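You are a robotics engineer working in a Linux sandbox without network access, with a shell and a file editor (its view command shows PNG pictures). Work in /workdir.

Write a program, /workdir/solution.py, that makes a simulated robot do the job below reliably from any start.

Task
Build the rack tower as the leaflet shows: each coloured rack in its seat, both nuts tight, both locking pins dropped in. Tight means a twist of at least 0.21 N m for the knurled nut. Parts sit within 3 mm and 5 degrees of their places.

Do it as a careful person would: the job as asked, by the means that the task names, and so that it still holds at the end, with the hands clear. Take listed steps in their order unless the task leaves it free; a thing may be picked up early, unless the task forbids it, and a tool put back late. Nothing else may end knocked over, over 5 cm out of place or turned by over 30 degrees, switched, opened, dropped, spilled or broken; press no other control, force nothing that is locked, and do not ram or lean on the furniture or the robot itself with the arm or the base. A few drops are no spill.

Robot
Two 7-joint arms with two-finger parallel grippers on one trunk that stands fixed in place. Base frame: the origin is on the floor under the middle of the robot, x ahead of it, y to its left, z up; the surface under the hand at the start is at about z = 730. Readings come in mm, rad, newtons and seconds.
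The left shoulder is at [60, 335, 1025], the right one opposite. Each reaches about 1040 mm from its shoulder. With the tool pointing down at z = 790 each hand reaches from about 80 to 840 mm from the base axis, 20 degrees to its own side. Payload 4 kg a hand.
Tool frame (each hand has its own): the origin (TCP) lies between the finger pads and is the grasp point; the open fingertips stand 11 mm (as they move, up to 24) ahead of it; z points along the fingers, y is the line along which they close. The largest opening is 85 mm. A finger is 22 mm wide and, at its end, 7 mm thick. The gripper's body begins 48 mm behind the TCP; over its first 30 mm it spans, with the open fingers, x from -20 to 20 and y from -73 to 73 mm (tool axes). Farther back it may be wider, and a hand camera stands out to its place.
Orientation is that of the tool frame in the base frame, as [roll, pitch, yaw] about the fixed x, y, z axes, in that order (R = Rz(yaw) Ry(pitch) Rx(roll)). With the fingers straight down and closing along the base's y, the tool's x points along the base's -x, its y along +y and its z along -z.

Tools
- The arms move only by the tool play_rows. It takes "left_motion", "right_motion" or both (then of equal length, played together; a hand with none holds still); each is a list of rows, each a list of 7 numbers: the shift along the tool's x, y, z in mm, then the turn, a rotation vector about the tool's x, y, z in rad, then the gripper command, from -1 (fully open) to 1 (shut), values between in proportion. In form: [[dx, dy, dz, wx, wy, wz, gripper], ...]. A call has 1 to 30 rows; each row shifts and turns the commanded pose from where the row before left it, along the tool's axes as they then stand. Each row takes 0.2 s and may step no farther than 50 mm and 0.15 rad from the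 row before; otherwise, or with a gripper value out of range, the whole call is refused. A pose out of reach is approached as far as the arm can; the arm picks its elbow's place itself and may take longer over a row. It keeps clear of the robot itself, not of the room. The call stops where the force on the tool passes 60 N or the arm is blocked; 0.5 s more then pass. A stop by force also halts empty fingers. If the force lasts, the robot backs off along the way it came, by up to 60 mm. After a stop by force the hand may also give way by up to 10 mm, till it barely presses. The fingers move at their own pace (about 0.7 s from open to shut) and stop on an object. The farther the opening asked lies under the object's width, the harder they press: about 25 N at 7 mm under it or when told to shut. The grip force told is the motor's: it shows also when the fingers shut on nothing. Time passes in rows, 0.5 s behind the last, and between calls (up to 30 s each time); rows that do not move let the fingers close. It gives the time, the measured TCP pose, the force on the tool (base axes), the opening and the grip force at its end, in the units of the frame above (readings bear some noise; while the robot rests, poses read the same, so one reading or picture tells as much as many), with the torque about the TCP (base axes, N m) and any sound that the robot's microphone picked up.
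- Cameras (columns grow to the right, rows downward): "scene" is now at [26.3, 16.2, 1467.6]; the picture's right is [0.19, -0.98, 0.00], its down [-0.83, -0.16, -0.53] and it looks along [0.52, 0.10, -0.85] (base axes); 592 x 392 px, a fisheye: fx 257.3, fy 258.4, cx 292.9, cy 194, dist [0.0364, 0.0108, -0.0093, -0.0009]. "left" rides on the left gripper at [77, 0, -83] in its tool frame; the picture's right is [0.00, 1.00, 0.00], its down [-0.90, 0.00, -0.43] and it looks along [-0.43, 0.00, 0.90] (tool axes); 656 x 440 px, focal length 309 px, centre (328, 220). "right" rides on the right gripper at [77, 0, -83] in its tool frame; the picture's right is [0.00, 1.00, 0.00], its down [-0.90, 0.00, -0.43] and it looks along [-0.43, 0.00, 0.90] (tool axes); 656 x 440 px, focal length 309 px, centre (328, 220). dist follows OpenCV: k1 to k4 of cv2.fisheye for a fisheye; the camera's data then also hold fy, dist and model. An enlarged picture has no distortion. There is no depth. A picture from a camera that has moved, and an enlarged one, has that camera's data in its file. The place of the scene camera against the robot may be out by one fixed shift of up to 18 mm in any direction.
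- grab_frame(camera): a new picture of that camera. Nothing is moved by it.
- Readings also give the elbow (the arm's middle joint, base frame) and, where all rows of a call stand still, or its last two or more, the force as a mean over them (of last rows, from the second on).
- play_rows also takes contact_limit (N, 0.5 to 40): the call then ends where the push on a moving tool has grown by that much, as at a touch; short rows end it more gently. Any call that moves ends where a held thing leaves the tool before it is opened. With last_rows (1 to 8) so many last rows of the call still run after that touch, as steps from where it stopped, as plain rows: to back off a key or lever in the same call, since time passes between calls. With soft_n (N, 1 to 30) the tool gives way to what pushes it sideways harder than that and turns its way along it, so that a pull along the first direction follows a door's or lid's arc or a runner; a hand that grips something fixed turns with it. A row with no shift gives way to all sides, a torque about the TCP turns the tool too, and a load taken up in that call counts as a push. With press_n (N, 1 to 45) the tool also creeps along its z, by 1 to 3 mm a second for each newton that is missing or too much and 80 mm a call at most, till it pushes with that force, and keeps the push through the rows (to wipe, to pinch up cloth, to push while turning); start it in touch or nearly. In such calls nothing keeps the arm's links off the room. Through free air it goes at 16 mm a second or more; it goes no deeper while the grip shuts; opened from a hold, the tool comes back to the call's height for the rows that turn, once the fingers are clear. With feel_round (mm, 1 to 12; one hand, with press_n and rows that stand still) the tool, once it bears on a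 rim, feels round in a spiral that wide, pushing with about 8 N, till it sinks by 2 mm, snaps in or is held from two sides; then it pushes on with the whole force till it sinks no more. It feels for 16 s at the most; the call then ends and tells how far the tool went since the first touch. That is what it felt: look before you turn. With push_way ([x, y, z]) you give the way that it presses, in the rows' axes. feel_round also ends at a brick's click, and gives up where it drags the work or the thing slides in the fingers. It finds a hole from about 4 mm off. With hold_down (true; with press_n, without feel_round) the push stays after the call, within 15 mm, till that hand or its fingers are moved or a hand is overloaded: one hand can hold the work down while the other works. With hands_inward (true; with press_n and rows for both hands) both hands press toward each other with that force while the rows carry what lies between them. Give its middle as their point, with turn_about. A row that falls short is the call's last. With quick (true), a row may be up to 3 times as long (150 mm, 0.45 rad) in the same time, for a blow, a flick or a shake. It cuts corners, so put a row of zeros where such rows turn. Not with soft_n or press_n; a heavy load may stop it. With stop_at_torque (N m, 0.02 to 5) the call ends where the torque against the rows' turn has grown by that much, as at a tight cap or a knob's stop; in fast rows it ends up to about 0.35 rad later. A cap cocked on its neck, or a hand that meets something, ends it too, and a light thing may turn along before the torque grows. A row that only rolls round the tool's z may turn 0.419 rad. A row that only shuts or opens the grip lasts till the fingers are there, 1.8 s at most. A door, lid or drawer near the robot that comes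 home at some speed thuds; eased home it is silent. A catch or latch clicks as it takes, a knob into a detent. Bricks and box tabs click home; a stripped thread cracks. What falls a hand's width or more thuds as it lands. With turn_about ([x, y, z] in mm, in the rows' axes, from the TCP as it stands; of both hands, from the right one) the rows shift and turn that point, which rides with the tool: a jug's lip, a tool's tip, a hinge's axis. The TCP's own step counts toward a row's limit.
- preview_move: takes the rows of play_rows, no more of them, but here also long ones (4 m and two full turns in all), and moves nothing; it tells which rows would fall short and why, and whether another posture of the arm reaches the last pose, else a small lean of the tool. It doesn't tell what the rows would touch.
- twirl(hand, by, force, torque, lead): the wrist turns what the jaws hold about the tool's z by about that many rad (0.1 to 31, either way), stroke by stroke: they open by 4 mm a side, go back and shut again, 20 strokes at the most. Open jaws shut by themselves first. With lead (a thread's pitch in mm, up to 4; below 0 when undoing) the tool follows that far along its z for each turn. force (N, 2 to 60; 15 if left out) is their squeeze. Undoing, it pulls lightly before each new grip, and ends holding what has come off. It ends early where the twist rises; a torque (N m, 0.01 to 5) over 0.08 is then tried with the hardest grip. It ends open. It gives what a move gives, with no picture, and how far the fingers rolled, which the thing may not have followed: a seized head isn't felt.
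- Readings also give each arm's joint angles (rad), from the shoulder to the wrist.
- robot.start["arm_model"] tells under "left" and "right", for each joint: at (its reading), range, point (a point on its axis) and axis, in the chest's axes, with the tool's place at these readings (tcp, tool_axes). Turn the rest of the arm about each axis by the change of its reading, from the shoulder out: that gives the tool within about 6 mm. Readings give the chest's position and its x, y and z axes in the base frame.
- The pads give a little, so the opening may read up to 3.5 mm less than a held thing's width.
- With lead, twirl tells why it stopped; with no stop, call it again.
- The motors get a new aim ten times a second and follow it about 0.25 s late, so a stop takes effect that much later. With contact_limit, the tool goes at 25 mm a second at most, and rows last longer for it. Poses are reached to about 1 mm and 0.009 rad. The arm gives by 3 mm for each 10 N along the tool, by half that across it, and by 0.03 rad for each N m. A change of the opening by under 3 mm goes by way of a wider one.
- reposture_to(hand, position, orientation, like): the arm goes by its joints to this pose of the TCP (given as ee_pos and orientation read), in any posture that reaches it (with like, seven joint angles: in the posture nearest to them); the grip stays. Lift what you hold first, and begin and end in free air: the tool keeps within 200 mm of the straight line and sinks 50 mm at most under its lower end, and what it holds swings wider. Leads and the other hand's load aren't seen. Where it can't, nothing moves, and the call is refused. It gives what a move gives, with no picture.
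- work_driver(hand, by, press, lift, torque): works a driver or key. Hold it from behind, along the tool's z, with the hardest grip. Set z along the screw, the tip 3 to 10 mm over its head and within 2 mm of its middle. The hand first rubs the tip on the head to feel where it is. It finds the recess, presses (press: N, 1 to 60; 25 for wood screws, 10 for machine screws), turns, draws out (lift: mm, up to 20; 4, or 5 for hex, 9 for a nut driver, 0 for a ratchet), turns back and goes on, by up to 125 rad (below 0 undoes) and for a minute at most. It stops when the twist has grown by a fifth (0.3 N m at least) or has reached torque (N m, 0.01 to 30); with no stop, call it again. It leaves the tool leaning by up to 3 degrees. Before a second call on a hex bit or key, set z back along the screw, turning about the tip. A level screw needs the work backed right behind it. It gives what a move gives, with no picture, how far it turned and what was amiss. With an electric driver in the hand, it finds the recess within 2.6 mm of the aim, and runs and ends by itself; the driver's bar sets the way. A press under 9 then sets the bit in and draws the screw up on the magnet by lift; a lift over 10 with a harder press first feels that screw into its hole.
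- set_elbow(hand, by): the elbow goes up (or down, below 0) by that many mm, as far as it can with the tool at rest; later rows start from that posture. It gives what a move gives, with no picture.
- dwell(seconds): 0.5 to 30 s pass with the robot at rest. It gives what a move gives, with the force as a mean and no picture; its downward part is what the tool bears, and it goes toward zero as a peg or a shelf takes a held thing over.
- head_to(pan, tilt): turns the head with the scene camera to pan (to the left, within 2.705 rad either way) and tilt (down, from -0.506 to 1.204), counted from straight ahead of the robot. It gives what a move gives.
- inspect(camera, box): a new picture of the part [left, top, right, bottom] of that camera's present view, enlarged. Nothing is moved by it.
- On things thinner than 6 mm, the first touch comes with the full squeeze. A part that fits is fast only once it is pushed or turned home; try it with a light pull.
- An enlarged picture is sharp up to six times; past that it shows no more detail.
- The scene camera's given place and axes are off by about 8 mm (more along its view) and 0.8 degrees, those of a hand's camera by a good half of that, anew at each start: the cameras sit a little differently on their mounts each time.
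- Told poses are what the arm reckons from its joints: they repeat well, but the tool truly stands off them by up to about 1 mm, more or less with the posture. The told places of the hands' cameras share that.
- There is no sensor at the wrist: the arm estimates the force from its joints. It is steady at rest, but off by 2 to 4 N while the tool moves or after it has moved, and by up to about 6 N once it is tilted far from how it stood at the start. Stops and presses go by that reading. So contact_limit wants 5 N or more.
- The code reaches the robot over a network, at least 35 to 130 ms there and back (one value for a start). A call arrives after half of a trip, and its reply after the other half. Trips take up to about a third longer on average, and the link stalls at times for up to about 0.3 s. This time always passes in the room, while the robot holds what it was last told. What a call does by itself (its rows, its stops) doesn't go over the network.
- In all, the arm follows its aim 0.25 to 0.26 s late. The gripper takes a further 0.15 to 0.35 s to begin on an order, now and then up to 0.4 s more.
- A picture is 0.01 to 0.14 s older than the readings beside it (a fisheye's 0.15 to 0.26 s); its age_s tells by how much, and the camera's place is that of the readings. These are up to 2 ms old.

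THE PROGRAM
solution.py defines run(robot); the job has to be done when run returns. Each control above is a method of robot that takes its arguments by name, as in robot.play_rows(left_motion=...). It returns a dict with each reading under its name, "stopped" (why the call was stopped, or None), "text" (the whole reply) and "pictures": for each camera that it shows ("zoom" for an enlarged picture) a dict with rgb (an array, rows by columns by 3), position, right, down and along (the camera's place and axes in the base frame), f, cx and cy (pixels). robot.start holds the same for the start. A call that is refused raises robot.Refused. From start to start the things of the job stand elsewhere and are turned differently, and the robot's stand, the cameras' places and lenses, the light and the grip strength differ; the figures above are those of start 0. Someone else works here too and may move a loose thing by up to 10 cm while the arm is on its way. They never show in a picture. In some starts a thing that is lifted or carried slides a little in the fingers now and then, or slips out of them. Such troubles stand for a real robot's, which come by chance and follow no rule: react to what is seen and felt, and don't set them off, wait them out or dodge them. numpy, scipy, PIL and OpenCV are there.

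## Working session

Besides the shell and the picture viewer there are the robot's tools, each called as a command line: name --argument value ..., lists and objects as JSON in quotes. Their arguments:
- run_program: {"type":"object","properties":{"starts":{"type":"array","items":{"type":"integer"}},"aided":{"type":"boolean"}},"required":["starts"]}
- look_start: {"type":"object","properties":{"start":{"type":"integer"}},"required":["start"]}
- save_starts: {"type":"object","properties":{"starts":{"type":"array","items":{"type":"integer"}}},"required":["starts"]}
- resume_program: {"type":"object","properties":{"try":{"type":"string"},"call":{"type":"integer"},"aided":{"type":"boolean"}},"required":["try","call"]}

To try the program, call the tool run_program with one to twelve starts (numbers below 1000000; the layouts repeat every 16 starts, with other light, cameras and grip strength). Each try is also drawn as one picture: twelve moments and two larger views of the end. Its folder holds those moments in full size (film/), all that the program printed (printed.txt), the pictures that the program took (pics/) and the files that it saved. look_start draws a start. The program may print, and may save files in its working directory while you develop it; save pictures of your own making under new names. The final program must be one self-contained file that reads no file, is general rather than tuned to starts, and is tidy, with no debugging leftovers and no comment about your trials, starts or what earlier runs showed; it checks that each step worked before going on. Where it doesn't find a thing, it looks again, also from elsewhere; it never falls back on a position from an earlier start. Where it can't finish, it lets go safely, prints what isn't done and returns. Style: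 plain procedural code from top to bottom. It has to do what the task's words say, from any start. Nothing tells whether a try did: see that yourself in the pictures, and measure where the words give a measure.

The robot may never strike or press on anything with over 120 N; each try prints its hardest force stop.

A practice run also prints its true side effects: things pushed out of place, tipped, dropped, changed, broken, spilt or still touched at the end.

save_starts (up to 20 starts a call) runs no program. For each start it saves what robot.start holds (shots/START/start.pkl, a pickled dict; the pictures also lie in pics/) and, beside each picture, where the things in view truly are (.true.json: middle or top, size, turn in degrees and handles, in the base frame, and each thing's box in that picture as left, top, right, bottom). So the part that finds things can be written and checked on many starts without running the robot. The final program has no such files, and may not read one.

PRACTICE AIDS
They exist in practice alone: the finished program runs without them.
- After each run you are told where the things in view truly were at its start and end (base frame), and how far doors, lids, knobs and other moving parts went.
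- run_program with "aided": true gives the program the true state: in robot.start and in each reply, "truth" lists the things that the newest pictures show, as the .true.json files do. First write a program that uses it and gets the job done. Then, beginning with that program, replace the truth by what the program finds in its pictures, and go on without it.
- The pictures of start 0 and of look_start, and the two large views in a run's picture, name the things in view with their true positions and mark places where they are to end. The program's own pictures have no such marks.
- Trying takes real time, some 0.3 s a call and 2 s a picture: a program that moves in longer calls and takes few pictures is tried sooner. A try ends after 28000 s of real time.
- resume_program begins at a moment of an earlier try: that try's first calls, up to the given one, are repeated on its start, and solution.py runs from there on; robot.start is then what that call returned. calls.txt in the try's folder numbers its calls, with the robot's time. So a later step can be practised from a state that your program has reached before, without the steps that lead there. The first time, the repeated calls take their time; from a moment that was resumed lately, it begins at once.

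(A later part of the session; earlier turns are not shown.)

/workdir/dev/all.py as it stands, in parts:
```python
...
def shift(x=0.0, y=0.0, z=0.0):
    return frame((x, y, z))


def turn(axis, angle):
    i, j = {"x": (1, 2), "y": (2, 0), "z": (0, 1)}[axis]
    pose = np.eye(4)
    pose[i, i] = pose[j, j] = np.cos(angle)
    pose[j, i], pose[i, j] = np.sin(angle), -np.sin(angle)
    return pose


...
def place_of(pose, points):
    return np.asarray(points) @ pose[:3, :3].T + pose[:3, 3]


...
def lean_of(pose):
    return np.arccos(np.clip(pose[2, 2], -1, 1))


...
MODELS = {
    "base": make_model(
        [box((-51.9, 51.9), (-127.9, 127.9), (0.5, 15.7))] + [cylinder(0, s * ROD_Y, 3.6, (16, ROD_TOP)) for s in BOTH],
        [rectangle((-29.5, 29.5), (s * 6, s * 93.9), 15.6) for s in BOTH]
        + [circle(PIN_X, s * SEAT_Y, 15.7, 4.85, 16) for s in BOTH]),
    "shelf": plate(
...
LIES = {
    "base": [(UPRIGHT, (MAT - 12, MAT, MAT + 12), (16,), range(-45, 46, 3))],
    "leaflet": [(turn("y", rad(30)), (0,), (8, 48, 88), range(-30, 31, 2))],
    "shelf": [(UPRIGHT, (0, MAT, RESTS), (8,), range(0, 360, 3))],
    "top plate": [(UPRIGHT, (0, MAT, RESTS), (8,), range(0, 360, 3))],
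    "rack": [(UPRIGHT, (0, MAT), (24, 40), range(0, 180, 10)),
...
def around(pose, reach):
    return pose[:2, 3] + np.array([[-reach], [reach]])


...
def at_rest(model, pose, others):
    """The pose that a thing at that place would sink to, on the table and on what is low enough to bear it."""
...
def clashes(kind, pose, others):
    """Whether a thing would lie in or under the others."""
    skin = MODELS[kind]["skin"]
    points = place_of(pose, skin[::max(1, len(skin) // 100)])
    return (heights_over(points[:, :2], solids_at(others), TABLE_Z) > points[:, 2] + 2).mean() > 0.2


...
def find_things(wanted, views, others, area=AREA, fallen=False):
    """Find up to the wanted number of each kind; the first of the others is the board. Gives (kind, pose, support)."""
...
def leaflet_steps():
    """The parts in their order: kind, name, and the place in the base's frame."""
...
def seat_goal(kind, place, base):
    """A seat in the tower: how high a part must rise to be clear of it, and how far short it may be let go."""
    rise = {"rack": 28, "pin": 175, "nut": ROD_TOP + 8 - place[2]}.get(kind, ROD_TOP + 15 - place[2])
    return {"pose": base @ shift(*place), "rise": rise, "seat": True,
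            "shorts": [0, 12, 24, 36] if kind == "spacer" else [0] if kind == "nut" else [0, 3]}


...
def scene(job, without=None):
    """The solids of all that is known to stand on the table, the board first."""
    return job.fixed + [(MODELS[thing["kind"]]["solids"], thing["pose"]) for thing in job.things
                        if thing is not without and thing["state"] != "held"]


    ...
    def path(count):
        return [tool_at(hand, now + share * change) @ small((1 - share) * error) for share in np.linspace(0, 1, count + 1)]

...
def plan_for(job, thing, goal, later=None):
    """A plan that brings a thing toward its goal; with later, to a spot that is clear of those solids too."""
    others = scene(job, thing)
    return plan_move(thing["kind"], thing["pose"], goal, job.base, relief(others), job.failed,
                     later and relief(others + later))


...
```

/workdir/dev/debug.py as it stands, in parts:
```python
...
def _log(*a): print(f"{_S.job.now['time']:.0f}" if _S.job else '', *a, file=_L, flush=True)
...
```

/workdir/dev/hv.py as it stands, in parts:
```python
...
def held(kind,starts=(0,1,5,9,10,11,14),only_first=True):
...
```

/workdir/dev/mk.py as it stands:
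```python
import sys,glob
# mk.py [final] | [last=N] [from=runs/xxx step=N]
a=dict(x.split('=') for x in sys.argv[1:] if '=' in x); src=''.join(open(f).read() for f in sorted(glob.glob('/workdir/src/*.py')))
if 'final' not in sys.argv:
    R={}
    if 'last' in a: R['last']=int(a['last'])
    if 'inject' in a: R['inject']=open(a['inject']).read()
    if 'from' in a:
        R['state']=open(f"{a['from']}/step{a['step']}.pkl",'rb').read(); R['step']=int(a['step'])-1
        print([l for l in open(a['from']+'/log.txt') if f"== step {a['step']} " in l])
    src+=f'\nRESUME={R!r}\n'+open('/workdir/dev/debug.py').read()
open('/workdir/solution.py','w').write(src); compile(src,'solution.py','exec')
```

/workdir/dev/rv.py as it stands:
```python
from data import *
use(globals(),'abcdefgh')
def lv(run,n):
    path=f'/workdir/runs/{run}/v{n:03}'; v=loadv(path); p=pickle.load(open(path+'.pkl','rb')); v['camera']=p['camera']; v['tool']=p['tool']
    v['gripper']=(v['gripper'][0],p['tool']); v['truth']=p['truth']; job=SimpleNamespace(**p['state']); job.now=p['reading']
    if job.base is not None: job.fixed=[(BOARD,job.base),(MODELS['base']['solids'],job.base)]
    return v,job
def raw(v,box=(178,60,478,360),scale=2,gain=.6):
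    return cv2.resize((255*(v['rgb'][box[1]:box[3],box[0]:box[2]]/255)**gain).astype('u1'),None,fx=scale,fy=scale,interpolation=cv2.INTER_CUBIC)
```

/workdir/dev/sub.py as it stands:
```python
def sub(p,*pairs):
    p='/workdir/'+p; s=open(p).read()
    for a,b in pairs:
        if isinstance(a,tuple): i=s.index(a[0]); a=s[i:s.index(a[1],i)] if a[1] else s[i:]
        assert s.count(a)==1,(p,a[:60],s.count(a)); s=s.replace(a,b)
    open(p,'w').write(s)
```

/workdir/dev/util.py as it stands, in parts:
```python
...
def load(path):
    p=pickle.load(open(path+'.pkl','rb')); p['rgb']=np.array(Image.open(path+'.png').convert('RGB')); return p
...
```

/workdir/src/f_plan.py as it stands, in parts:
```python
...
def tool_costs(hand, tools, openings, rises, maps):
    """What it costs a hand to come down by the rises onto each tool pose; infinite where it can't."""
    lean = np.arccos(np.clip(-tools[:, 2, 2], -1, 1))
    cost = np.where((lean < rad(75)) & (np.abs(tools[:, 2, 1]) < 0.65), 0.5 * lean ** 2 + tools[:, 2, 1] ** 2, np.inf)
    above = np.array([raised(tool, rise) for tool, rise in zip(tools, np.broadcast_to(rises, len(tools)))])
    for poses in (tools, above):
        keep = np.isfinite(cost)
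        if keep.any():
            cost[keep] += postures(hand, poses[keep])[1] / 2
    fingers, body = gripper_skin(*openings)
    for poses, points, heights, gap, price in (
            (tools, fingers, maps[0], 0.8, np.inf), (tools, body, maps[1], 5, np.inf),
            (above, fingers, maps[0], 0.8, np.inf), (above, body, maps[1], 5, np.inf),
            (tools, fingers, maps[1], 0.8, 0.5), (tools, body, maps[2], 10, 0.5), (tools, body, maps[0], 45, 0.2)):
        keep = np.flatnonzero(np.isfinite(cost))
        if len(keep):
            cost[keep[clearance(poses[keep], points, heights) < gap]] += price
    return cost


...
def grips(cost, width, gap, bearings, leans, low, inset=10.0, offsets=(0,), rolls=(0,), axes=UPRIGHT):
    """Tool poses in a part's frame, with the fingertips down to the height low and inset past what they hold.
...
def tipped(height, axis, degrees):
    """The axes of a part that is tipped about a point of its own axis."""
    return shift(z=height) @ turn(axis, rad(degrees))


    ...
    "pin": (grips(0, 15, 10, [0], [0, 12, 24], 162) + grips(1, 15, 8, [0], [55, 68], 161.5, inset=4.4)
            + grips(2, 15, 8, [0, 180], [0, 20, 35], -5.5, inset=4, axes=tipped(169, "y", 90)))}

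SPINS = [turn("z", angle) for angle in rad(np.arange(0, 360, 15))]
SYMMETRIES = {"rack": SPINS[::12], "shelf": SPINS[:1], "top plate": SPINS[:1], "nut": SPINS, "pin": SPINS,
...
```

View /workdir/view/a.png

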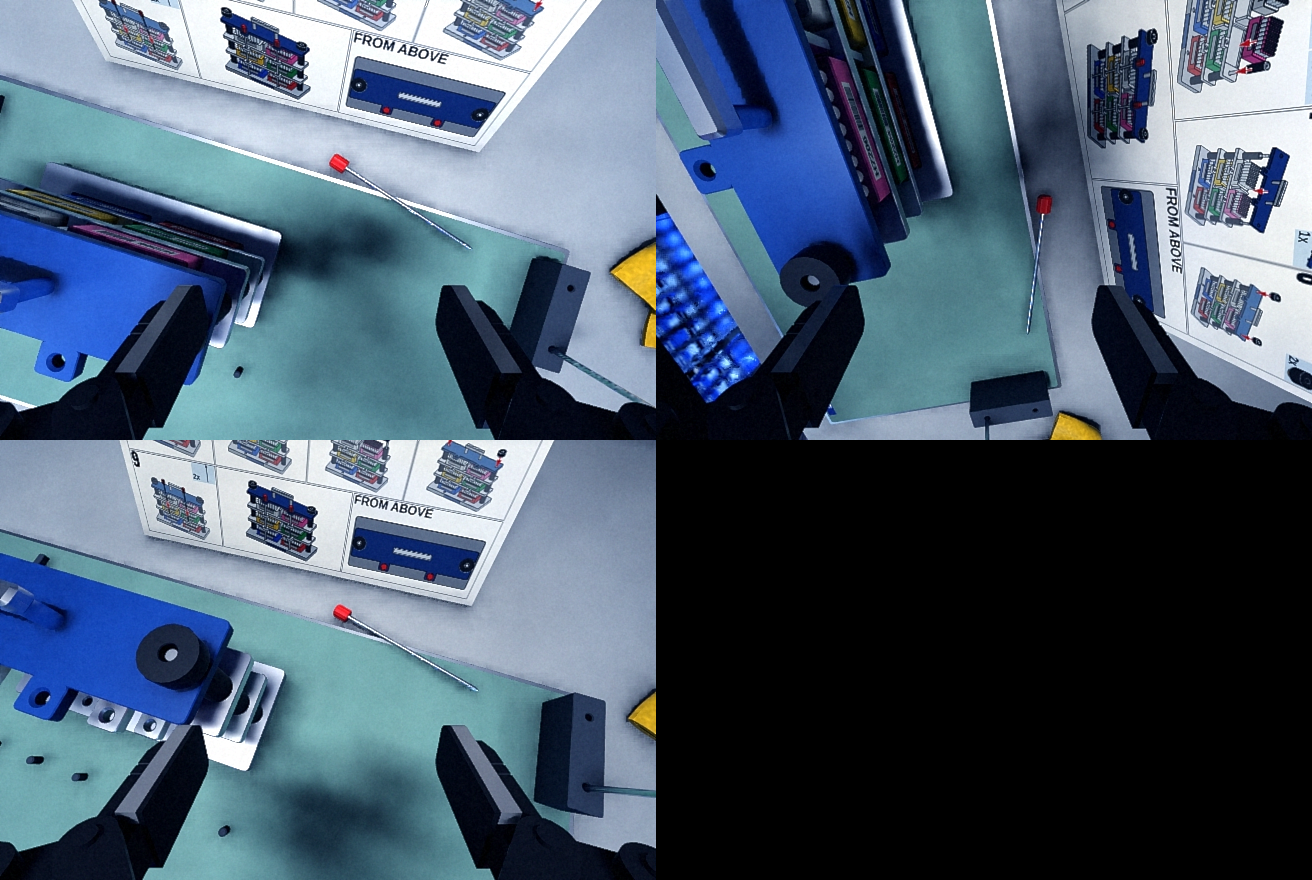

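```bash
cd /workdir; cat > dev/t_lp2.py <<'E'
from rv import *
run='012_start10'
out=[lv(run,n) for n in range(84,87)]; views=[v for v,_ in out]; job=out[-1][1]; job.failed=[]
f=find_things({'pin':1},views,scene(job),around(shift(690,-140),190))
rng=np.random.default_rng(0)
job.things=[t for t in job.things if not (t['kind']=='pin')]
for trial in range(14):
    pose=f[0][1] if trial==0 else at_rest(MODELS['pin'],shift(rng.uniform(450,760),rng.uniform(-330,100),745)@turn('z',rng.uniform(0,6.3))@shift(80)@LIES['pin'][0][0],scene(job))
    if clashes('pin',pose,scene(job)): continue
    thing=dict(kind='pin',name='pin',pose=pose,state='loose'); o=f'{place_of(pose,(0,0,169)).round()} {pose[:2,2].round(1)}:'; t0=time.time()
    for side in (0,1):
      thing['pose']=pose; goal=seat_goal('pin',leaflet_steps()[17+side][2],job.base)
      for rep in range(4):
        p=plan_for(job,thing,goal)
        if not p: o+=' FAIL'; break
        g=p['grip']; o+=f" {p['hand'][0]}{p['cost']:.1f}/{np.degrees(lean_of(g['pose']@turn('x',np.pi))):.0f}"
        if p['goal'] is goal: break
        thing['pose']=p['goal']['pose']; o+='>'
      o+=' |'
    print(o,f'{time.time()-t0:.0f}s')
E
python3 dev/t_lp2.py
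```

```text
[ 761. -132.  739.] [0.3 1. ]: FAIL | FAIL | 0s
[ 725. -194.  746.] [1.  0.3]: r4.9/90> r1.9/68 | r4.9/90> l1.9/55 | 1s
[524. -21. 746.] [ 0.9 -0.5]: FAIL | FAIL | 0s
[428.  20. 746.] [-1.  -0.3]: r2.1/68 | l2.2/68 | 0s
[ 622. -134.  746.] [1.  0.2]: FAIL | FAIL | 0s
[ 441. -106.  746.] [-0.6 -0.8]: l1.8/55 | l1.8/55 | 0s
[ 721. -165.  746.] [ 1. -0.]: r4.9/90> r1.9/68 | r4.9/90> l1.9/55 | 1s
[ 708. -100.  746.] [-0.6 -0.8]: FAIL | FAIL | 0s
[ 716. -103.  746.] [0.7 0.8]: r5.4/90> r1.9/68 | r5.4/90> l1.9/55 | 1s
```

```bash
cd /workdir; cat > /tmp/e4.py <<'E'
import sys; sys.path.insert(0,'/workdir/dev')
from sub import sub
sub('src/f_plan.py',
 ('''            + grips(2, 15, 8, [0, 180], [0, 20, 35], -5.5, inset=4, axes=tipped(169, "y", 90)))}''',
  '''            + grips(2, 15, 8, [0, 180], [0, 20, 35], -5.5, inset=4, axes=tipped(169, "y", 90))
            + grips(2.2, 5, 7, [0], [0], -3.2, inset=4, offsets=(0, 40, -40), axes=tipped(95, "y", 90))
            + grips(3, 5, 5, [0], [0], -1.4, inset=2, offsets=(0, 40, -40, 80), axes=tipped(95, "y", 90)))}'''))
E
python3 /tmp/e4.py; python3 dev/t_lp2.py
cat > dev/inj1.py <<'E'
_se, _lw, _sd = seat_error, lower, screw_down
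_I = SimpleNamespace(done=set(), rng=np.random.default_rng(1), cut=True)
def _on(job): return int(abs(job.robot.start['left_ee_pos'][0]) * 10) % 3 == 0
def seat_error(job, goal, view):
    r = _se(job, goal, view); kind = job.held['thing']['kind']
    if _on(job) and _S.step not in _I.done and kind != 'rack':
        a = np.random.default_rng(_S.step).uniform(0, 6.3); d = 2.5 if kind != 'spacer' else 3.5
        _log('  INJECT', (d * np.array([np.cos(a), np.sin(a)])).round(1)); return shift(d * np.cos(a), d * np.sin(a)) @ r
    return r
def lower(job, aim, feel):
    _I.done.add(_S.step); return _lw(job, aim, feel)
def screw_down(job, aim):
    if _on(job) and _I.cut:
        _I.cut = False; tw = job.robot.twirl
        def once(**k):
            del job.robot.twirl; return dict(tw(**dict(k, by=9)), stopped='test')
        job.robot.twirl = once
    return _sd(job, aim)
E
python3 - <<'E'
import pickle
for s in range(16):
    try: print(s,int(abs(pickle.load(open(f'/workdir/shots/{s}/start.pkl','rb'))['left_ee_pos'][0])*10)%3,end='; ')
    except Exception as e: print(s,e)
E
python3 dev/mk.py inject=dev/inj1.py
```

```text
[ 761. -132.  739.] [0.3 1. ]: FAIL | FAIL | 0s
[ 725. -194.  746.] [1.  0.3]: r4.9/90> r1.9/68 | r4.9/90> l1.9/55 | 1s
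[524. -21. 746.] [ 0.9 -0.5]: r5.9/90> r1.9/68 | r5.9/90> l1.9/55 | 1s
[428.  20. 746.] [-1.  -0.3]: r2.1/68 | l2.2/68 | 0s
[ 622. -134.  746.] [1.  0.2]: l5.1/90> r1.9/68 | l5.1/90> l1.9/55 | 1s
[ 441. -106.  746.] [-0.6 -0.8]: l1.8/55 | l1.8/55 | 0s
[ 721. -165.  746.] [ 1. -0.]: r4.9/90> r1.9/68 | r4.9/90> l1.9/55 | 1s
[ 708. -100.  746.] [-0.6 -0.8]: FAIL | FAIL | 0s
[ 716. -103.  746.] [0.7 0.8]: r5.1/90> r1.9/68 | r5.1/90> l1.9/55 | 1s
0 1; 1 1; 2 0; 3 1; 4 0; 5 2; 6 1; 7 2; 8 2; 9 0; 10 0; 11 1; 12 0; 13 0; 14 0; 15 0; 
```

```bash
cd /workdir; cat > /tmp/e5.py <<'E'
import sys; sys.path.insert(0,'/workdir/dev')
from sub import sub
sub('src/f_plan.py',
 ('''            + grips(2.2, 5, 7, [0], [0], -3.2, inset=4, offsets=(0, 40, -40), axes=tipped(95, "y", 90))
            + grips(3, 5, 5, [0], [0], -1.4, inset=2, offsets=(0, 40, -40, 80), axes=tipped(95, "y", 90)))}''',
  '''            + grips(2.2, 5, 7, [0], [0, 20, -20], -4, inset=4, offsets=(0, 45, -45), axes=tipped(95, "y", 90))
            + grips(3, 5, 5, [0], [0, 15, -15], -2.2, inset=2, offsets=(0, 45, -45, 80), axes=tipped(95, "y", 90)))}'''),
 ('''            (tools, fingers, maps[0], 0.8, np.inf), (tools, body, maps[1], 5, np.inf),
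            (above, fingers, maps[0], 0.8, np.inf), (above, body, maps[1], 5, np.inf),
            (tools, fingers, maps[1], 0.8, 0.5), (tools, body, maps[2], 10, 0.5), (tools, body, maps[0], 45, 0.2)):''',
  '''            (tools, fingers, maps[0], -0.8, np.inf), (tools, body, maps[1], 5, np.inf),
            (above, fingers, maps[0], 0.8, np.inf), (above, body, maps[1], 5, np.inf),
            (tools, fingers, maps[0], 0.8, 1), (tools, fingers, maps[1], 0.8, 0.5),
            (tools, body, maps[2], 10, 0.5), (tools, body, maps[0], 45, 0.2)):'''))
E
python3 /tmp/e5.py; python3 dev/t_lp2.py; python3 dev/mk.py inject=dev/inj1.py
```

```text
[ 761. -132.  739.] [0.3 1. ]: r7.4/90> r1.9/68 | r7.4/90> l1.9/55 | 1s
[ 725. -194.  746.] [1.  0.3]: r4.9/90> r1.9/68 | r4.9/90> l1.9/55 | 1s
[524. -21. 746.] [ 0.9 -0.5]: r5.9/90> r1.9/68 | r5.9/90> l1.9/55 | 1s
[428.  20. 746.] [-1.  -0.3]: r2.1/68 | l2.2/68 | 0s
[ 622. -134.  746.] [1.  0.2]: l5.1/90> r1.9/68 | l5.1/90> l1.9/55 | 1s
[ 441. -106.  746.] [-0.6 -0.8]: l1.8/55 | l1.8/55 | 0s
[ 721. -165.  746.] [ 1. -0.]: r4.9/90> r1.9/68 | r4.9/90> l1.9/55 | 1s
[ 708. -100.  746.] [-0.6 -0.8]: r6.0/75> r1.9/68 | r6.0/75> l1.9/55 | 1s
[ 716. -103.  746.] [0.7 0.8]: r5.1/90> r1.9/68 | r5.1/90> l1.9/55 | 1s
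```

run_program --starts '[2,4,6,7,8,12,13,15,0,1,9,14]' --aided true

```text
start 2: the program ran to its end; ended at 1753 s after 684 calls; force stops 0; side effects: none; picture: runs/013_start2/film.png
truly, at the start (base frame, mm): blue half rack middle [378.0, -110.0, 760.0], turned 11.0 degrees; tower spacer middle [449.0, 368.0, 759.0], turned -123.0 degrees; red half rack middle [744.0, -107.0, 752.0], turned -177.0 degrees; tower spacer middle [284.0, 515.0, 751.0], turned -130.0 degrees; tower shelf middle [381.0, 470.0, 763.0], turned -90.0 degrees; yellow half rack middle [585.0, -20.0, 760.0], turned -90.0 degrees; tower spacer middle [285.0, 236.0, 751.0], turned -176.0 degrees; green half rack middle [375.0, -231.0, 760.0], turned 26.0 degrees; tower spacer middle [337.0, 288.0, 759.0], turned 18.0 degrees; tower shelf middle [488.0, 527.0, 762.0], turned -96.0 degrees; white half rack middle [585.0, -135.0, 760.0], turned -90.0 degrees; tower spacer middle [407.0, 232.0, 759.0], turned 155.0 degrees; pink half rack middle [359.0, 55.0, 760.0], turned 79.0 degrees; tower spacer middle [285.0, 87.0, 751.0], turned -6.0 degrees; tower top plate middle [643.0, 548.0, 761.0], turned -92.0 degrees; locking pin middle [544.0, -226.0, 831.0], turned -90.0 degrees
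truly, at the end (base frame, mm): blue half rack middle [520.0, 230.0, 770.0], turned 90.0 degrees; tower spacer middle [520.0, 68.0, 826.0], turned -108.0 degrees; red half rack middle [520.0, 130.0, 770.0], turned 90.0 degrees; tower shelf middle [512.0, 180.0, 864.0], turned -90.0 degrees; yellow half rack middle [519.0, 230.0, 821.0], turned 90.0 degrees; tower spacer middle [520.0, 68.0, 877.0], turned 170.0 degrees; green half rack middle [520.0, 131.0, 821.0], turned 90.0 degrees; tower shelf middle [511.0, 181.0, 813.0], turned -90.0 degrees; white half rack middle [521.0, 231.0, 872.0], turned -90.0 degrees; pink half rack middle [521.0, 130.0, 872.0], turned -90.0 degrees; tower top plate middle [512.0, 180.0, 918.0], turned -90.0 degrees; locking pin middle [481.0, 231.0, 835.0], turned 44.0 degrees; locking pin middle [481.0, 131.0, 835.0], turned 47.0 degrees; knurled nut middle [520.0, 292.0, 915.0], turned -84.0 degrees; knurled nut middle [520.0, 68.0, 915.0], turned 70.0 degrees
The tower is built.

start 4: the program did not end by itself; ended at 105 s after 84 calls; force stops 0; side effects: none; picture: runs/013_start4/film.png
truly, at the start (base frame, mm): blue half rack middle [367.0, -332.0, 760.0], turned -29.0 degrees; tower spacer middle [369.0, 114.0, 759.0], turned 17.0 degrees; red half rack middle [301.0, -200.0, 759.0], turned -50.0 degrees; tower spacer middle [607.0, 248.0, 759.0], turned -161.0 degrees; tower shelf middle [322.0, 377.0, 757.0], turned -106.0 degrees; yellow half rack middle [618.0, -125.0, 760.0], turned -90.0 degrees; tower spacer middle [281.0, 71.0, 740.0], turned 97.0 degrees; green half rack middle [466.0, -229.0, 760.0], turned -141.0 degrees; tower spacer middle [314.0, -36.0, 759.0], turned -76.0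 degrees; tower shelf middle [486.0, 370.0, 763.0], turned -90.0 degrees; white half rack middle [481.0, -113.0, 760.0], turned 83.0 degrees; tower spacer middle [389.0, 40.0, 759.0], turned -84.0 degrees; pink half rack middle [395.0, -120.0, 760.0], turned -90.0 degrees; tower spacer middle [556.0, -405.0, 751.0], turned 120.0 degrees; tower top plate middle [669.0, 432.0, 756.0], turned -135.0 degrees; locking pin middle [544.0, -326.0, 831.0], turned -90.0 degrees
truly, at the end (base frame, mm): blue half rack middle [367.0, -332.0, 760.0], turned -29.0 degrees; tower spacer middle [369.0, 114.0, 759.0], turned 17.0 degrees; red half rack middle [301.0, -200.0, 759.0], turned -50.0 degrees; tower spacer middle [607.0, 248.0, 759.0], turned -161.0 degrees; tower shelf middle [322.0, 377.0, 757.0], turned -106.0 degrees; yellow half rack middle [618.0, -125.0, 760.0], turned -90.0 degrees; tower spacer middle [281.0, 71.0, 740.0], turned 97.0 degrees; green half rack middle [466.0, -229.0, 760.0], turned -141.0 degrees; tower spacer middle [314.0, -36.0, 759.0], turned -76.0 degrees; tower shelf middle [486.0, 370.0, 763.0], turned -90.0 degrees; white half rack middle [481.0, -113.0, 760.0], turned 83.0 degrees; tower spacer middle [389.0, 40.0, 759.0], turned -84.0 degrees; pink half rack middle [395.0, -120.0, 760.0], turned -90.0 degrees; tower spacer middle [556.0, -405.0, 751.0], turned 120.0 degrees; tower top plate middle [669.0, 432.0, 756.0], turned -135.0 degrees; locking pin middle [544.0, -326.0, 831.0], turned -90.0 degrees

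start 6: the program ran to its end; ended at 2957 s after 952 calls; force stops 0; side effects: none; picture: runs/013_start6/film.png
truly, at the start (base frame, mm): blue half rack middle [540.0, -285.0, 760.0], turned -90.0 degrees; tower spacer middle [718.0, 180.0, 740.0], turned 91.0 degrees; red half rack middle [633.0, -172.0, 760.0], turned -96.0 degrees; tower spacer middle [401.0, 10.0, 759.0], turned 153.0 degrees; tower shelf middle [431.0, 320.0, 763.0], turned -90.0 degrees; yellow half rack middle [726.0, -235.0, 755.0], turned 96.0 degrees; tower spacer middle [368.0, -68.0, 759.0], turned 106.0 degrees; green half rack middle [392.0, -275.0, 760.0], turned -180.0 degrees; tower spacer middle [686.0, -60.0, 759.0], turned -54.0 degrees; tower shelf middle [536.0, 320.0, 763.0], turned -90.0 degrees; white half rack middle [635.0, -285.0, 760.0], turned -90.0 degrees; tower spacer middle [370.0, 66.0, 759.0], turned 75.0 degrees; pink half rack middle [362.0, -180.0, 760.0], turned 3.0 degrees; tower spacer middle [448.0, -425.0, 740.0], turned 3.0 degrees; tower top plate middle [641.0, 320.0, 766.0], turned -90.0 degrees; locking pin middle [594.0, -376.0, 831.0], turned -90.0 degrees
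truly, at the end (base frame, mm): blue half rack middle [570.0, 79.0, 770.0], turned 90.0 degrees; red half rack middle [570.0, -19.0, 770.0], turned -90.0 degrees; tower spacer middle [570.0, 142.0, 826.0], turned -103.0 degrees; tower shelf middle [561.0, 30.0, 864.0], turned -90.0 degrees; yellow half rack middle [571.0, 79.0, 821.0], turned 90.0 degrees; green half rack middle [571.0, -19.0, 821.0], turned -90.0 degrees; tower shelf middle [562.0, 30.0, 813.0], turned -90.0 degrees; white half rack middle [571.0, 79.0, 872.0], turned 90.0 degrees; tower spacer middle [571.0, 142.0, 775.0], turned 179.0 degrees; pink half rack middle [570.0, -19.0, 872.0], turned 90.0 degrees; tower spacer middle [571.0, 142.0, 877.0], turned -100.0 degrees; tower top plate middle [561.0, 30.0, 918.0], turned -90.0 degrees; locking pin middle [521.0, 36.0, 822.0], turned 117.0 degrees; locking pin middle [445.0, 118.0, 743.0], turned 34.0 degrees; knurled nut middle [570.0, -82.0, 915.0], turned -100.0 degrees; knurled nut middle [570.0, 142.0, 915.0], turned 44.0 degrees
Not done: pin, pin

start 7: the program ran to its end; ended at 1826 s after 641 calls; force stops 0; side effects: none; picture: runs/013_start7/film.png
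truly, at the start (base frame, mm): blue half rack middle [528.0, -355.0, 758.0], turned 6.0 degrees; tower spacer middle [382.0, -69.0, 751.0], turned -41.0 degrees; red half rack middle [726.0, 77.0, 760.0], turned -87.0 degrees; tower spacer middle [579.0, -119.0, 759.0], turned 24.0 degrees; tower shelf middle [481.0, 370.0, 763.0], turned -90.0 degrees; yellow half rack middle [833.0, -227.0, 752.0], turned -170.0 degrees; tower spacer middle [691.0, -130.0, 759.0], turned 132.0 degrees; green half rack middle [452.0, -232.0, 760.0], turned -55.0 degrees; tower spacer middle [780.0, 160.0, 740.0], turned 98.0 degrees; tower shelf middle [586.0, 370.0, 763.0], turned -90.0 degrees; white half rack middle [650.0, -225.0, 760.0], turned 33.0 degrees; tower spacer middle [511.0, 175.0, 759.0], turned -51.0 degrees; pink half rack middle [471.0, -72.0, 760.0], turned 14.0 degrees; tower spacer middle [468.0, 176.0, 759.0], turned 160.0 degrees; tower top plate middle [754.0, 443.0, 756.0], turned -98.0 degrees; locking pin middle [644.0, -326.0, 831.0], turned -90.0 degrees
truly, at the end (base frame, mm): blue half rack middle [620.0, 130.0, 770.0], turned 90.0 degrees; red half rack middle [621.0, 31.0, 770.0], turned -90.0 degrees; tower spacer middle [620.0, -32.0, 775.0], turned -107.0 degrees; tower shelf middle [612.0, 80.0, 864.0], turned -90.0 degrees; yellow half rack middle [620.0, 130.0, 821.0], turned -90.0 degrees; green half rack middle [621.0, 30.0, 821.0], turned -90.0 degrees; tower shelf middle [611.0, 80.0, 813.0], turned -90.0 degrees; white half rack middle [621.0, 130.0, 872.0], turned -90.0 degrees; pink half rack middle [621.0, 31.0, 872.0], turned 90.0 degrees; tower top plate middle [611.0, 80.0, 918.0], turned -90.0 degrees; locking pin middle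 [583.0, 31.0, 835.0], turned 47.0 degrees; locking pin middle [583.0, 130.0, 835.0], turned -75.0 degrees; knurled nut middle [620.0, -32.0, 915.0], turned 29.0 degrees; knurled nut middle [620.0, 192.0, 915.0], turned 6.0 degrees
The tower is built.

start 8: the simulator could not run this start; take another

start 12: the program ran to its end; ended at 2568 s after 609 calls; force stops 0; side effects: none; picture: runs/013_start12/film.png
truly, at the start (base frame, mm): blue half rack middle [720.0, -351.0, 757.0], turned -49.0 degrees; tower spacer middle [361.0, -100.0, 759.0], turned -144.0 degrees; red half rack middle [352.0, -190.0, 759.0], turned -142.0 degrees; tower spacer middle [685.0, -52.0, 759.0], turned -117.0 degrees; tower shelf middle [431.0, 270.0, 763.0], turned -90.0 degrees; yellow half rack middle [622.0, -215.0, 760.0], turned 103.0 degrees; tower spacer middle [340.0, 16.0, 751.0], turned 21.0 degrees; green half rack middle [524.0, -344.0, 760.0], turned 109.0 degrees; tower spacer middle [325.0, -28.0, 740.0], turned 96.0 degrees; tower shelf middle [536.0, 270.0, 763.0], turned -90.0 degrees; white half rack middle [422.0, -434.0, 760.0], turned 33.0 degrees; tower spacer middle [328.0, 128.0, 751.0], turned 8.0 degrees; pink half rack middle [364.0, -295.0, 760.0], turned -94.0 degrees; tower spacer middle [482.0, 43.0, 759.0], turned 173.0 degrees; tower top plate middle [658.0, 306.0, 766.0], turned 95.0 degrees; locking pin middle [594.0, -426.0, 831.0], turned -90.0 degrees
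truly, at the end (base frame, mm): blue half rack middle [570.0, 30.0, 770.0], turned 90.0 degrees; red half rack middle [570.0, -70.0, 770.0], turned -90.0 degrees; tower shelf middle [561.0, -20.0, 864.0], turned -90.0 degrees; yellow half rack middle [572.0, 29.0, 821.0], turned 90.0 degrees; green half rack middle [572.0, -70.0, 821.0], turned 90.0 degrees; tower shelf middle [562.0, -20.0, 813.0], turned -90.0 degrees; white half rack middle [571.0, 30.0, 872.0], turned 90.0 degrees; pink half rack middle [570.0, -71.0, 872.0], turned -90.0 degrees; tower top plate middle [562.0, -20.0, 918.0], turned -90.0 degrees; locking pin middle [531.0, 30.0, 835.0], turned 156.0 degrees; locking pin middle [531.0, -69.0, 835.0], turned 3.0 degrees; knurled nut middle [570.0, 92.0, 915.0], turned -60.0 degrees; knurled nut middle [570.0, -132.0, 915.0], turned -24.0 degrees
The tower is built.

start 13: the simulator could not run this start; take another

start 15: the program ran to its end; ended at 1488 s after 530 calls; force stops 0; side effects: none; picture: runs/013_start15/film.png
truly, at the start (base frame, mm): blue half rack middle [554.0, -133.0, 760.0], turned 28.0 degrees; tower spacer middle [720.0, 445.0, 751.0], turned 77.0 degrees; red half rack middle [680.0, 89.0, 760.0], turned -81.0 degrees; tower spacer middle [328.0, 399.0, 751.0], turned -105.0 degrees; tower shelf middle [418.0, 433.0, 763.0], turned -87.0 degrees; yellow half rack middle [574.0, -9.0, 760.0], turned 157.0 degrees; tower spacer middle [723.0, -27.0, 740.0], turned 98.0 degrees; green half rack middle [393.0, -32.0, 760.0], turned -116.0 degrees; tower spacer middle [390.0, 82.0, 759.0], turned -97.0 degrees; tower shelf middle [536.0, 470.0, 763.0], turned -90.0 degrees;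 white half rack middle [673.0, -141.0, 760.0], turned -36.0 degrees; tower spacer middle [425.0, 225.0, 759.0], turned -140.0 degrees; pink half rack middle [453.0, -240.0, 760.0], turned -104.0 degrees; tower spacer middle [339.0, 112.0, 751.0], turned -1.0 degrees; tower top plate middle [641.0, 470.0, 766.0], turned -90.0 degrees; locking pin middle [594.0, -226.0, 831.0], turned -90.0 degrees
truly, at the end (base frame, mm): blue half rack middle [570.0, 229.0, 770.0], turned 90.0 degrees; red half rack middle [570.0, 131.0, 770.0], turned -90.0 degrees; tower shelf middle [561.0, 180.0, 864.0], turned -90.0 degrees; yellow half rack middle [569.0, 230.0, 821.0], turned 90.0 degrees; green half rack middle [570.0, 130.0, 821.0], turned 90.0 degrees; tower shelf middle [561.0, 180.0, 813.0], turned -90.0 degrees; white half rack middle [570.0, 231.0, 872.0], turned 90.0 degrees; pink half rack middle [570.0, 131.0, 872.0], turned -90.0 degrees; tower top plate middle [561.0, 180.0, 918.0], turned -90.0 degrees; locking pin middle [531.0, 230.0, 835.0], turned -90.0 degrees; locking pin middle [531.0, 131.0, 835.0], turned -90.0 degrees; knurled nut middle [570.0, 68.0, 915.0], turned -52.0 degrees; knurled nut middle [570.0, 292.0, 915.0], turned -10.0 degrees
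The tower is built.

start 0: the program ran to its end; ended at 1574 s after 551 calls; force stops 0; side effects: none; picture: runs/013_start0/film.png
truly, at the start (base frame, mm): blue half rack middle [728.0, -249.0, 756.0], turned -172.0 degrees; tower spacer middle [580.0, -94.0, 759.0], turned -138.0 degrees; red half rack middle [345.0, -109.0, 758.0], turned 65.0 degrees; tower spacer middle [389.0, 65.0, 759.0], turned 82.0 degrees; tower shelf middle [431.0, 370.0, 763.0], turned -90.0 degrees; yellow half rack middle [672.0, -137.0, 760.0], turned -167.0 degrees; tower spacer middle [315.0, 43.0, 751.0], turned -97.0 degrees; green half rack middle [468.0, -242.0, 760.0], turned 59.0 degrees; tower spacer middle [329.0, 304.0, 751.0], turned -10.0 degrees; tower shelf middle [536.0, 370.0, 763.0], turned -90.0 degrees; white half rack middle [602.0, -236.0, 760.0], turned -113.0 degrees; tower spacer middle [450.0, 50.0, 759.0], turned -32.0 degrees; pink half rack middle [540.0, -423.0, 752.0], turned -10.0 degrees; tower spacer middle [624.0, 237.0, 759.0], turned -40.0 degrees; tower top plate middle [676.0, 442.0, 766.0], turned 108.0 degrees; locking pin middle [594.0, -326.0, 831.0], turned -90.0 degrees
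truly, at the end (base frame, mm): blue half rack middle [571.0, 130.0, 770.0], turned -90.0 degrees; red half rack middle [570.0, 30.0, 770.0], turned 90.0 degrees; tower shelf middle [562.0, 79.0, 864.0], turned -90.0 degrees; yellow half rack middle [570.0, 130.0, 821.0], turned -90.0 degrees; green half rack middle [571.0, 30.0, 821.0], turned 90.0 degrees; tower shelf middle [562.0, 80.0, 813.0], turned -90.0 degrees; white half rack middle [571.0, 129.0, 872.0], turned 90.0 degrees; pink half rack middle [571.0, 29.0, 872.0], turned -90.0 degrees; tower top plate middle [562.0, 80.0, 918.0], turned -90.0 degrees; locking pin middle [533.0, 30.0, 835.0], turned 54.0 degrees; locking pin middle [533.0, 130.0, 835.0], turned -90.0 degrees; knurled nut middle [570.0, -32.0, 915.0], turned 133.0 degrees; knurled nut middle [570.0, 192.0, 915.0], turned -112.0 degrees
The tower is built.

start 1: the simulator could not run this start; take another

start 9: the program ran to its end; ended at 1462 s after 565 calls; force stops 0; side effects: none; picture: runs/013_start9/film.png
truly, at the start (base frame, mm): blue half rack middle [677.0, -186.0, 760.0], turned -5.0 degrees; tower spacer middle [434.0, 118.0, 751.0], turned -94.0 degrees; red half rack middle [640.0, -70.0, 760.0], turned -90.0 degrees; tower spacer middle [809.0, 317.0, 751.0], turned 167.0 degrees; tower shelf middle [531.0, 420.0, 763.0], turned -90.0 degrees; yellow half rack middle [457.0, -15.0, 760.0], turned 175.0 degrees; tower spacer middle [728.0, -88.0, 759.0], turned -121.0 degrees; green half rack middle [573.0, -242.0, 760.0], turned 51.0 degrees; tower spacer middle [469.0, -141.0, 759.0], turned -44.0 degrees; tower shelf middle [636.0, 420.0, 763.0], turned -90.0 degrees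; white half rack middle [826.0, -152.0, 756.0], turned -77.0 degrees; tower spacer middle [472.0, 256.0, 759.0], turned -52.0 degrees; pink half rack middle [530.0, 126.0, 760.0], turned 84.0 degrees; tower spacer middle [788.0, 112.0, 759.0], turned 82.0 degrees; tower top plate middle [832.0, 480.0, 761.0], turned 161.0 degrees; locking pin middle [694.0, -274.0, 831.0], turned -90.0 degrees
truly, at the end (base frame, mm): blue half rack middle [670.0, 180.0, 770.0], turned 91.0 degrees; red half rack middle [670.0, 81.0, 770.0], turned 90.0 degrees; tower shelf middle [661.0, 130.0, 813.0], turned -90.0 degrees; yellow half rack middle [670.0, 180.0, 821.0], turned 90.0 degrees; tower spacer middle [670.0, 18.0, 826.0], turned -33.0 degrees; green half rack middle [670.0, 80.0, 821.0], turned 90.0 degrees; tower spacer middle [670.0, 18.0, 775.0], turned -118.0 degrees; tower shelf middle [661.0, 129.0, 864.0], turned -90.0 degrees; white half rack middle [670.0, 179.0, 872.0], turned -90.0 degrees; pink half rack middle [670.0, 80.0, 872.0], turned 90.0 degrees; tower spacer middle [670.0, 19.0, 877.0], turned 81.0 degrees; tower top plate middle [661.0, 130.0, 918.0], turned -90.0 degrees; locking pin middle [631.0, 180.0, 835.0], turned -47.0 degrees; locking pin middle [631.0, 81.0, 835.0], turned -16.0 degrees; knurled nut middle [670.0, 18.0, 915.0], turned 107.0 degrees; knurled nut middle [670.0, 242.0, 915.0], turned 81.0 degrees
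The tower is built.

start 14: the program ran to its end; ended at 1924 s after 861 calls; force stops 0; side effects: none; picture: runs/013_start14/film.png
truly, at the start (base frame, mm): blue half rack middle [415.0, -8.0, 760.0], turned -97.0 degrees; tower spacer middle [732.0, 185.0, 759.0], turned 16.0 degrees; red half rack middle [590.0, -74.0, 760.0], turned 22.0 degrees; tower spacer middle [370.0, 327.0, 751.0], turned -156.0 degrees; tower shelf middle [462.0, 526.0, 763.0], turned 86.0 degrees; yellow half rack middle [789.0, -160.0, 755.0], turned 154.0 degrees; tower spacer middle [373.0, 260.0, 751.0], turned -103.0 degrees; green half rack middle [420.0, -200.0, 760.0], turned -107.0 degrees; tower spacer middle [702.0, 23.0, 759.0], turned -159.0 degrees; tower shelf middle [586.0, 470.0, 763.0], turned -90.0 degrees; white half rack middle [576.0, -193.0, 760.0], turned -53.0 degrees; tower spacer middle [779.0, -83.0, 740.0], turned -97.0 degrees; pink half rack middle [495.0, -20.0, 760.0], turned -90.0 degrees; tower spacer middle [421.0, 226.0, 759.0], turned -178.0 degrees; tower top plate middle [691.0, 470.0, 766.0], turned -90.0 degrees; locking pin middle [644.0, -226.0, 831.0], turned -90.0 degrees
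truly, at the end (base frame, mm): blue half rack middle [623.0, 231.0, 770.0], turned -91.0 degrees; red half rack middle [622.0, 130.0, 770.0], turned -91.0 degrees; tower spacer middle [622.0, 69.0, 826.0], turned -171.0 degrees; tower shelf middle [614.0, 181.0, 813.0], turned -91.0 degrees; yellow half rack middle [623.0, 231.0, 821.0], turned -91.0 degrees; tower spacer middle [624.0, 293.0, 826.0], turned -116.0 degrees; green half rack middle [502.0, 80.0, 788.0], turned -129.0 degrees; tower spacer middle [702.0, 23.0, 759.0], turned -159.0 degrees; tower shelf middle [586.0, 469.0, 763.0], turned -90.0 degrees; white half rack middle [458.0, 107.0, 760.0], turned -92.0 degrees; tower spacer middle [779.0, -83.0, 740.0], turned -97.0 degrees; pink half rack middle [493.0, 8.0, 760.0], turned -66.0 degrees; tower spacer middle [624.0, 293.0, 775.0], turned -168.0 degrees; tower top plate middle [691.0, 470.0, 766.0], turned -90.0 degrees; locking pin middle [644.0, -226.0, 831.0], turned -90.0 degrees; locking pin middle [704.0, -226.0, 831.0], turned -90.0 degrees
Not done: green rack, shelf, spacer, spacer, white rack, pink rack, top plate, nut, nut, pin, pin
```

```bash
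cd /workdir; ls runs | grep 013; for s in 4 8 13 1; do echo "--- $s"; ls runs/013_start$s 2>/dev/null | head -5; tail -3 runs/013_start$s/log.txt 2>/dev/null | cut -c1-200; tail -5 runs/013_start$s/printed.txt 2>/dev/null; tail -2 runs/013_start$s/calls.txt 2>/dev/null | cut -c1-200; done; grep -h END runs/013_*/log.txt; free -g; df -h /workdir | tail -1
```

```text
013_start0
013_start1
013_start12
013_start13
013_start14
013_start15
013_start2
013_start4
013_start6
013_start7
013_start8
013_start9
--- 4
calls.txt
film
film.png
log.txt
pics
61   travel right True [ 324.  -80. 1033.] [ 0.8 -0.1 -0.7 -0.  -0.  -0.3] [-0.01  0.06 -1.11  1.97  0.51  1.   -1.34]
80   travel right True [ 324. -370. 1033.] [ 0.2  0.5 -0.1  0.1 -0.1 -0.2] [-2.08  0.6  -2.42  2.26  0.63  1.02 -0.61]
104   travel right True [ 505.  100. 1011.] [ 0.2 -0.5 -0.7  0.2 -0.1  0.3] [ 0.36  1.03 -1.27  0.74  0.83  1.71  1.2 ]
83 104.8 s dwell
84 104.8 s grab_frame
--- 8
log.txt
pics
printed.txt
solution.py
v001.pkl
--- 13
log.txt
pics
printed.txt
solution.py
v001.pkl
60   travel right True [ 324.  -80. 1033.] [-0.3  0.3  0.8 -0.3 -0.2 -0. ] [-0.02  0.06 -1.12  1.97  0.51  1.01 -1.34]
78   travel right True [ 324. -370. 1033.] [-0.6 -0.2  0.7  0.3 -0.1  0. ] [-2.06  0.61 -2.41  2.25  0.64  1.02 -0.61]
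101   travel right True [ 554.   55. 1011.] [-0.2  0.3  0.1 -0.3  0.  -0.1] [ 0.29  1.04 -1.22  0.67  0.81  1.73  1.23]
--- 1
log.txt
pics
printed.txt
solution.py
v001.pkl
1574 END cpu 172 calls 551 views 91
2568 END cpu 181 calls 609 views 105
1924 END cpu 663 calls 861 views 174
1488 END cpu 173 calls 530 views 92
1753 END cpu 213 calls 684 views 131
2957 END cpu 396 calls 952 views 176
1826 END cpu 189 calls 641 views 112
1462 END cpu 162 calls 565 views 99
               total        used        free      shared  buff/cache   available
Mem:               3           0           3           0           0           3
Swap:              0           0           0
/dev/vda        252G  3.6G   78G   5% /
```

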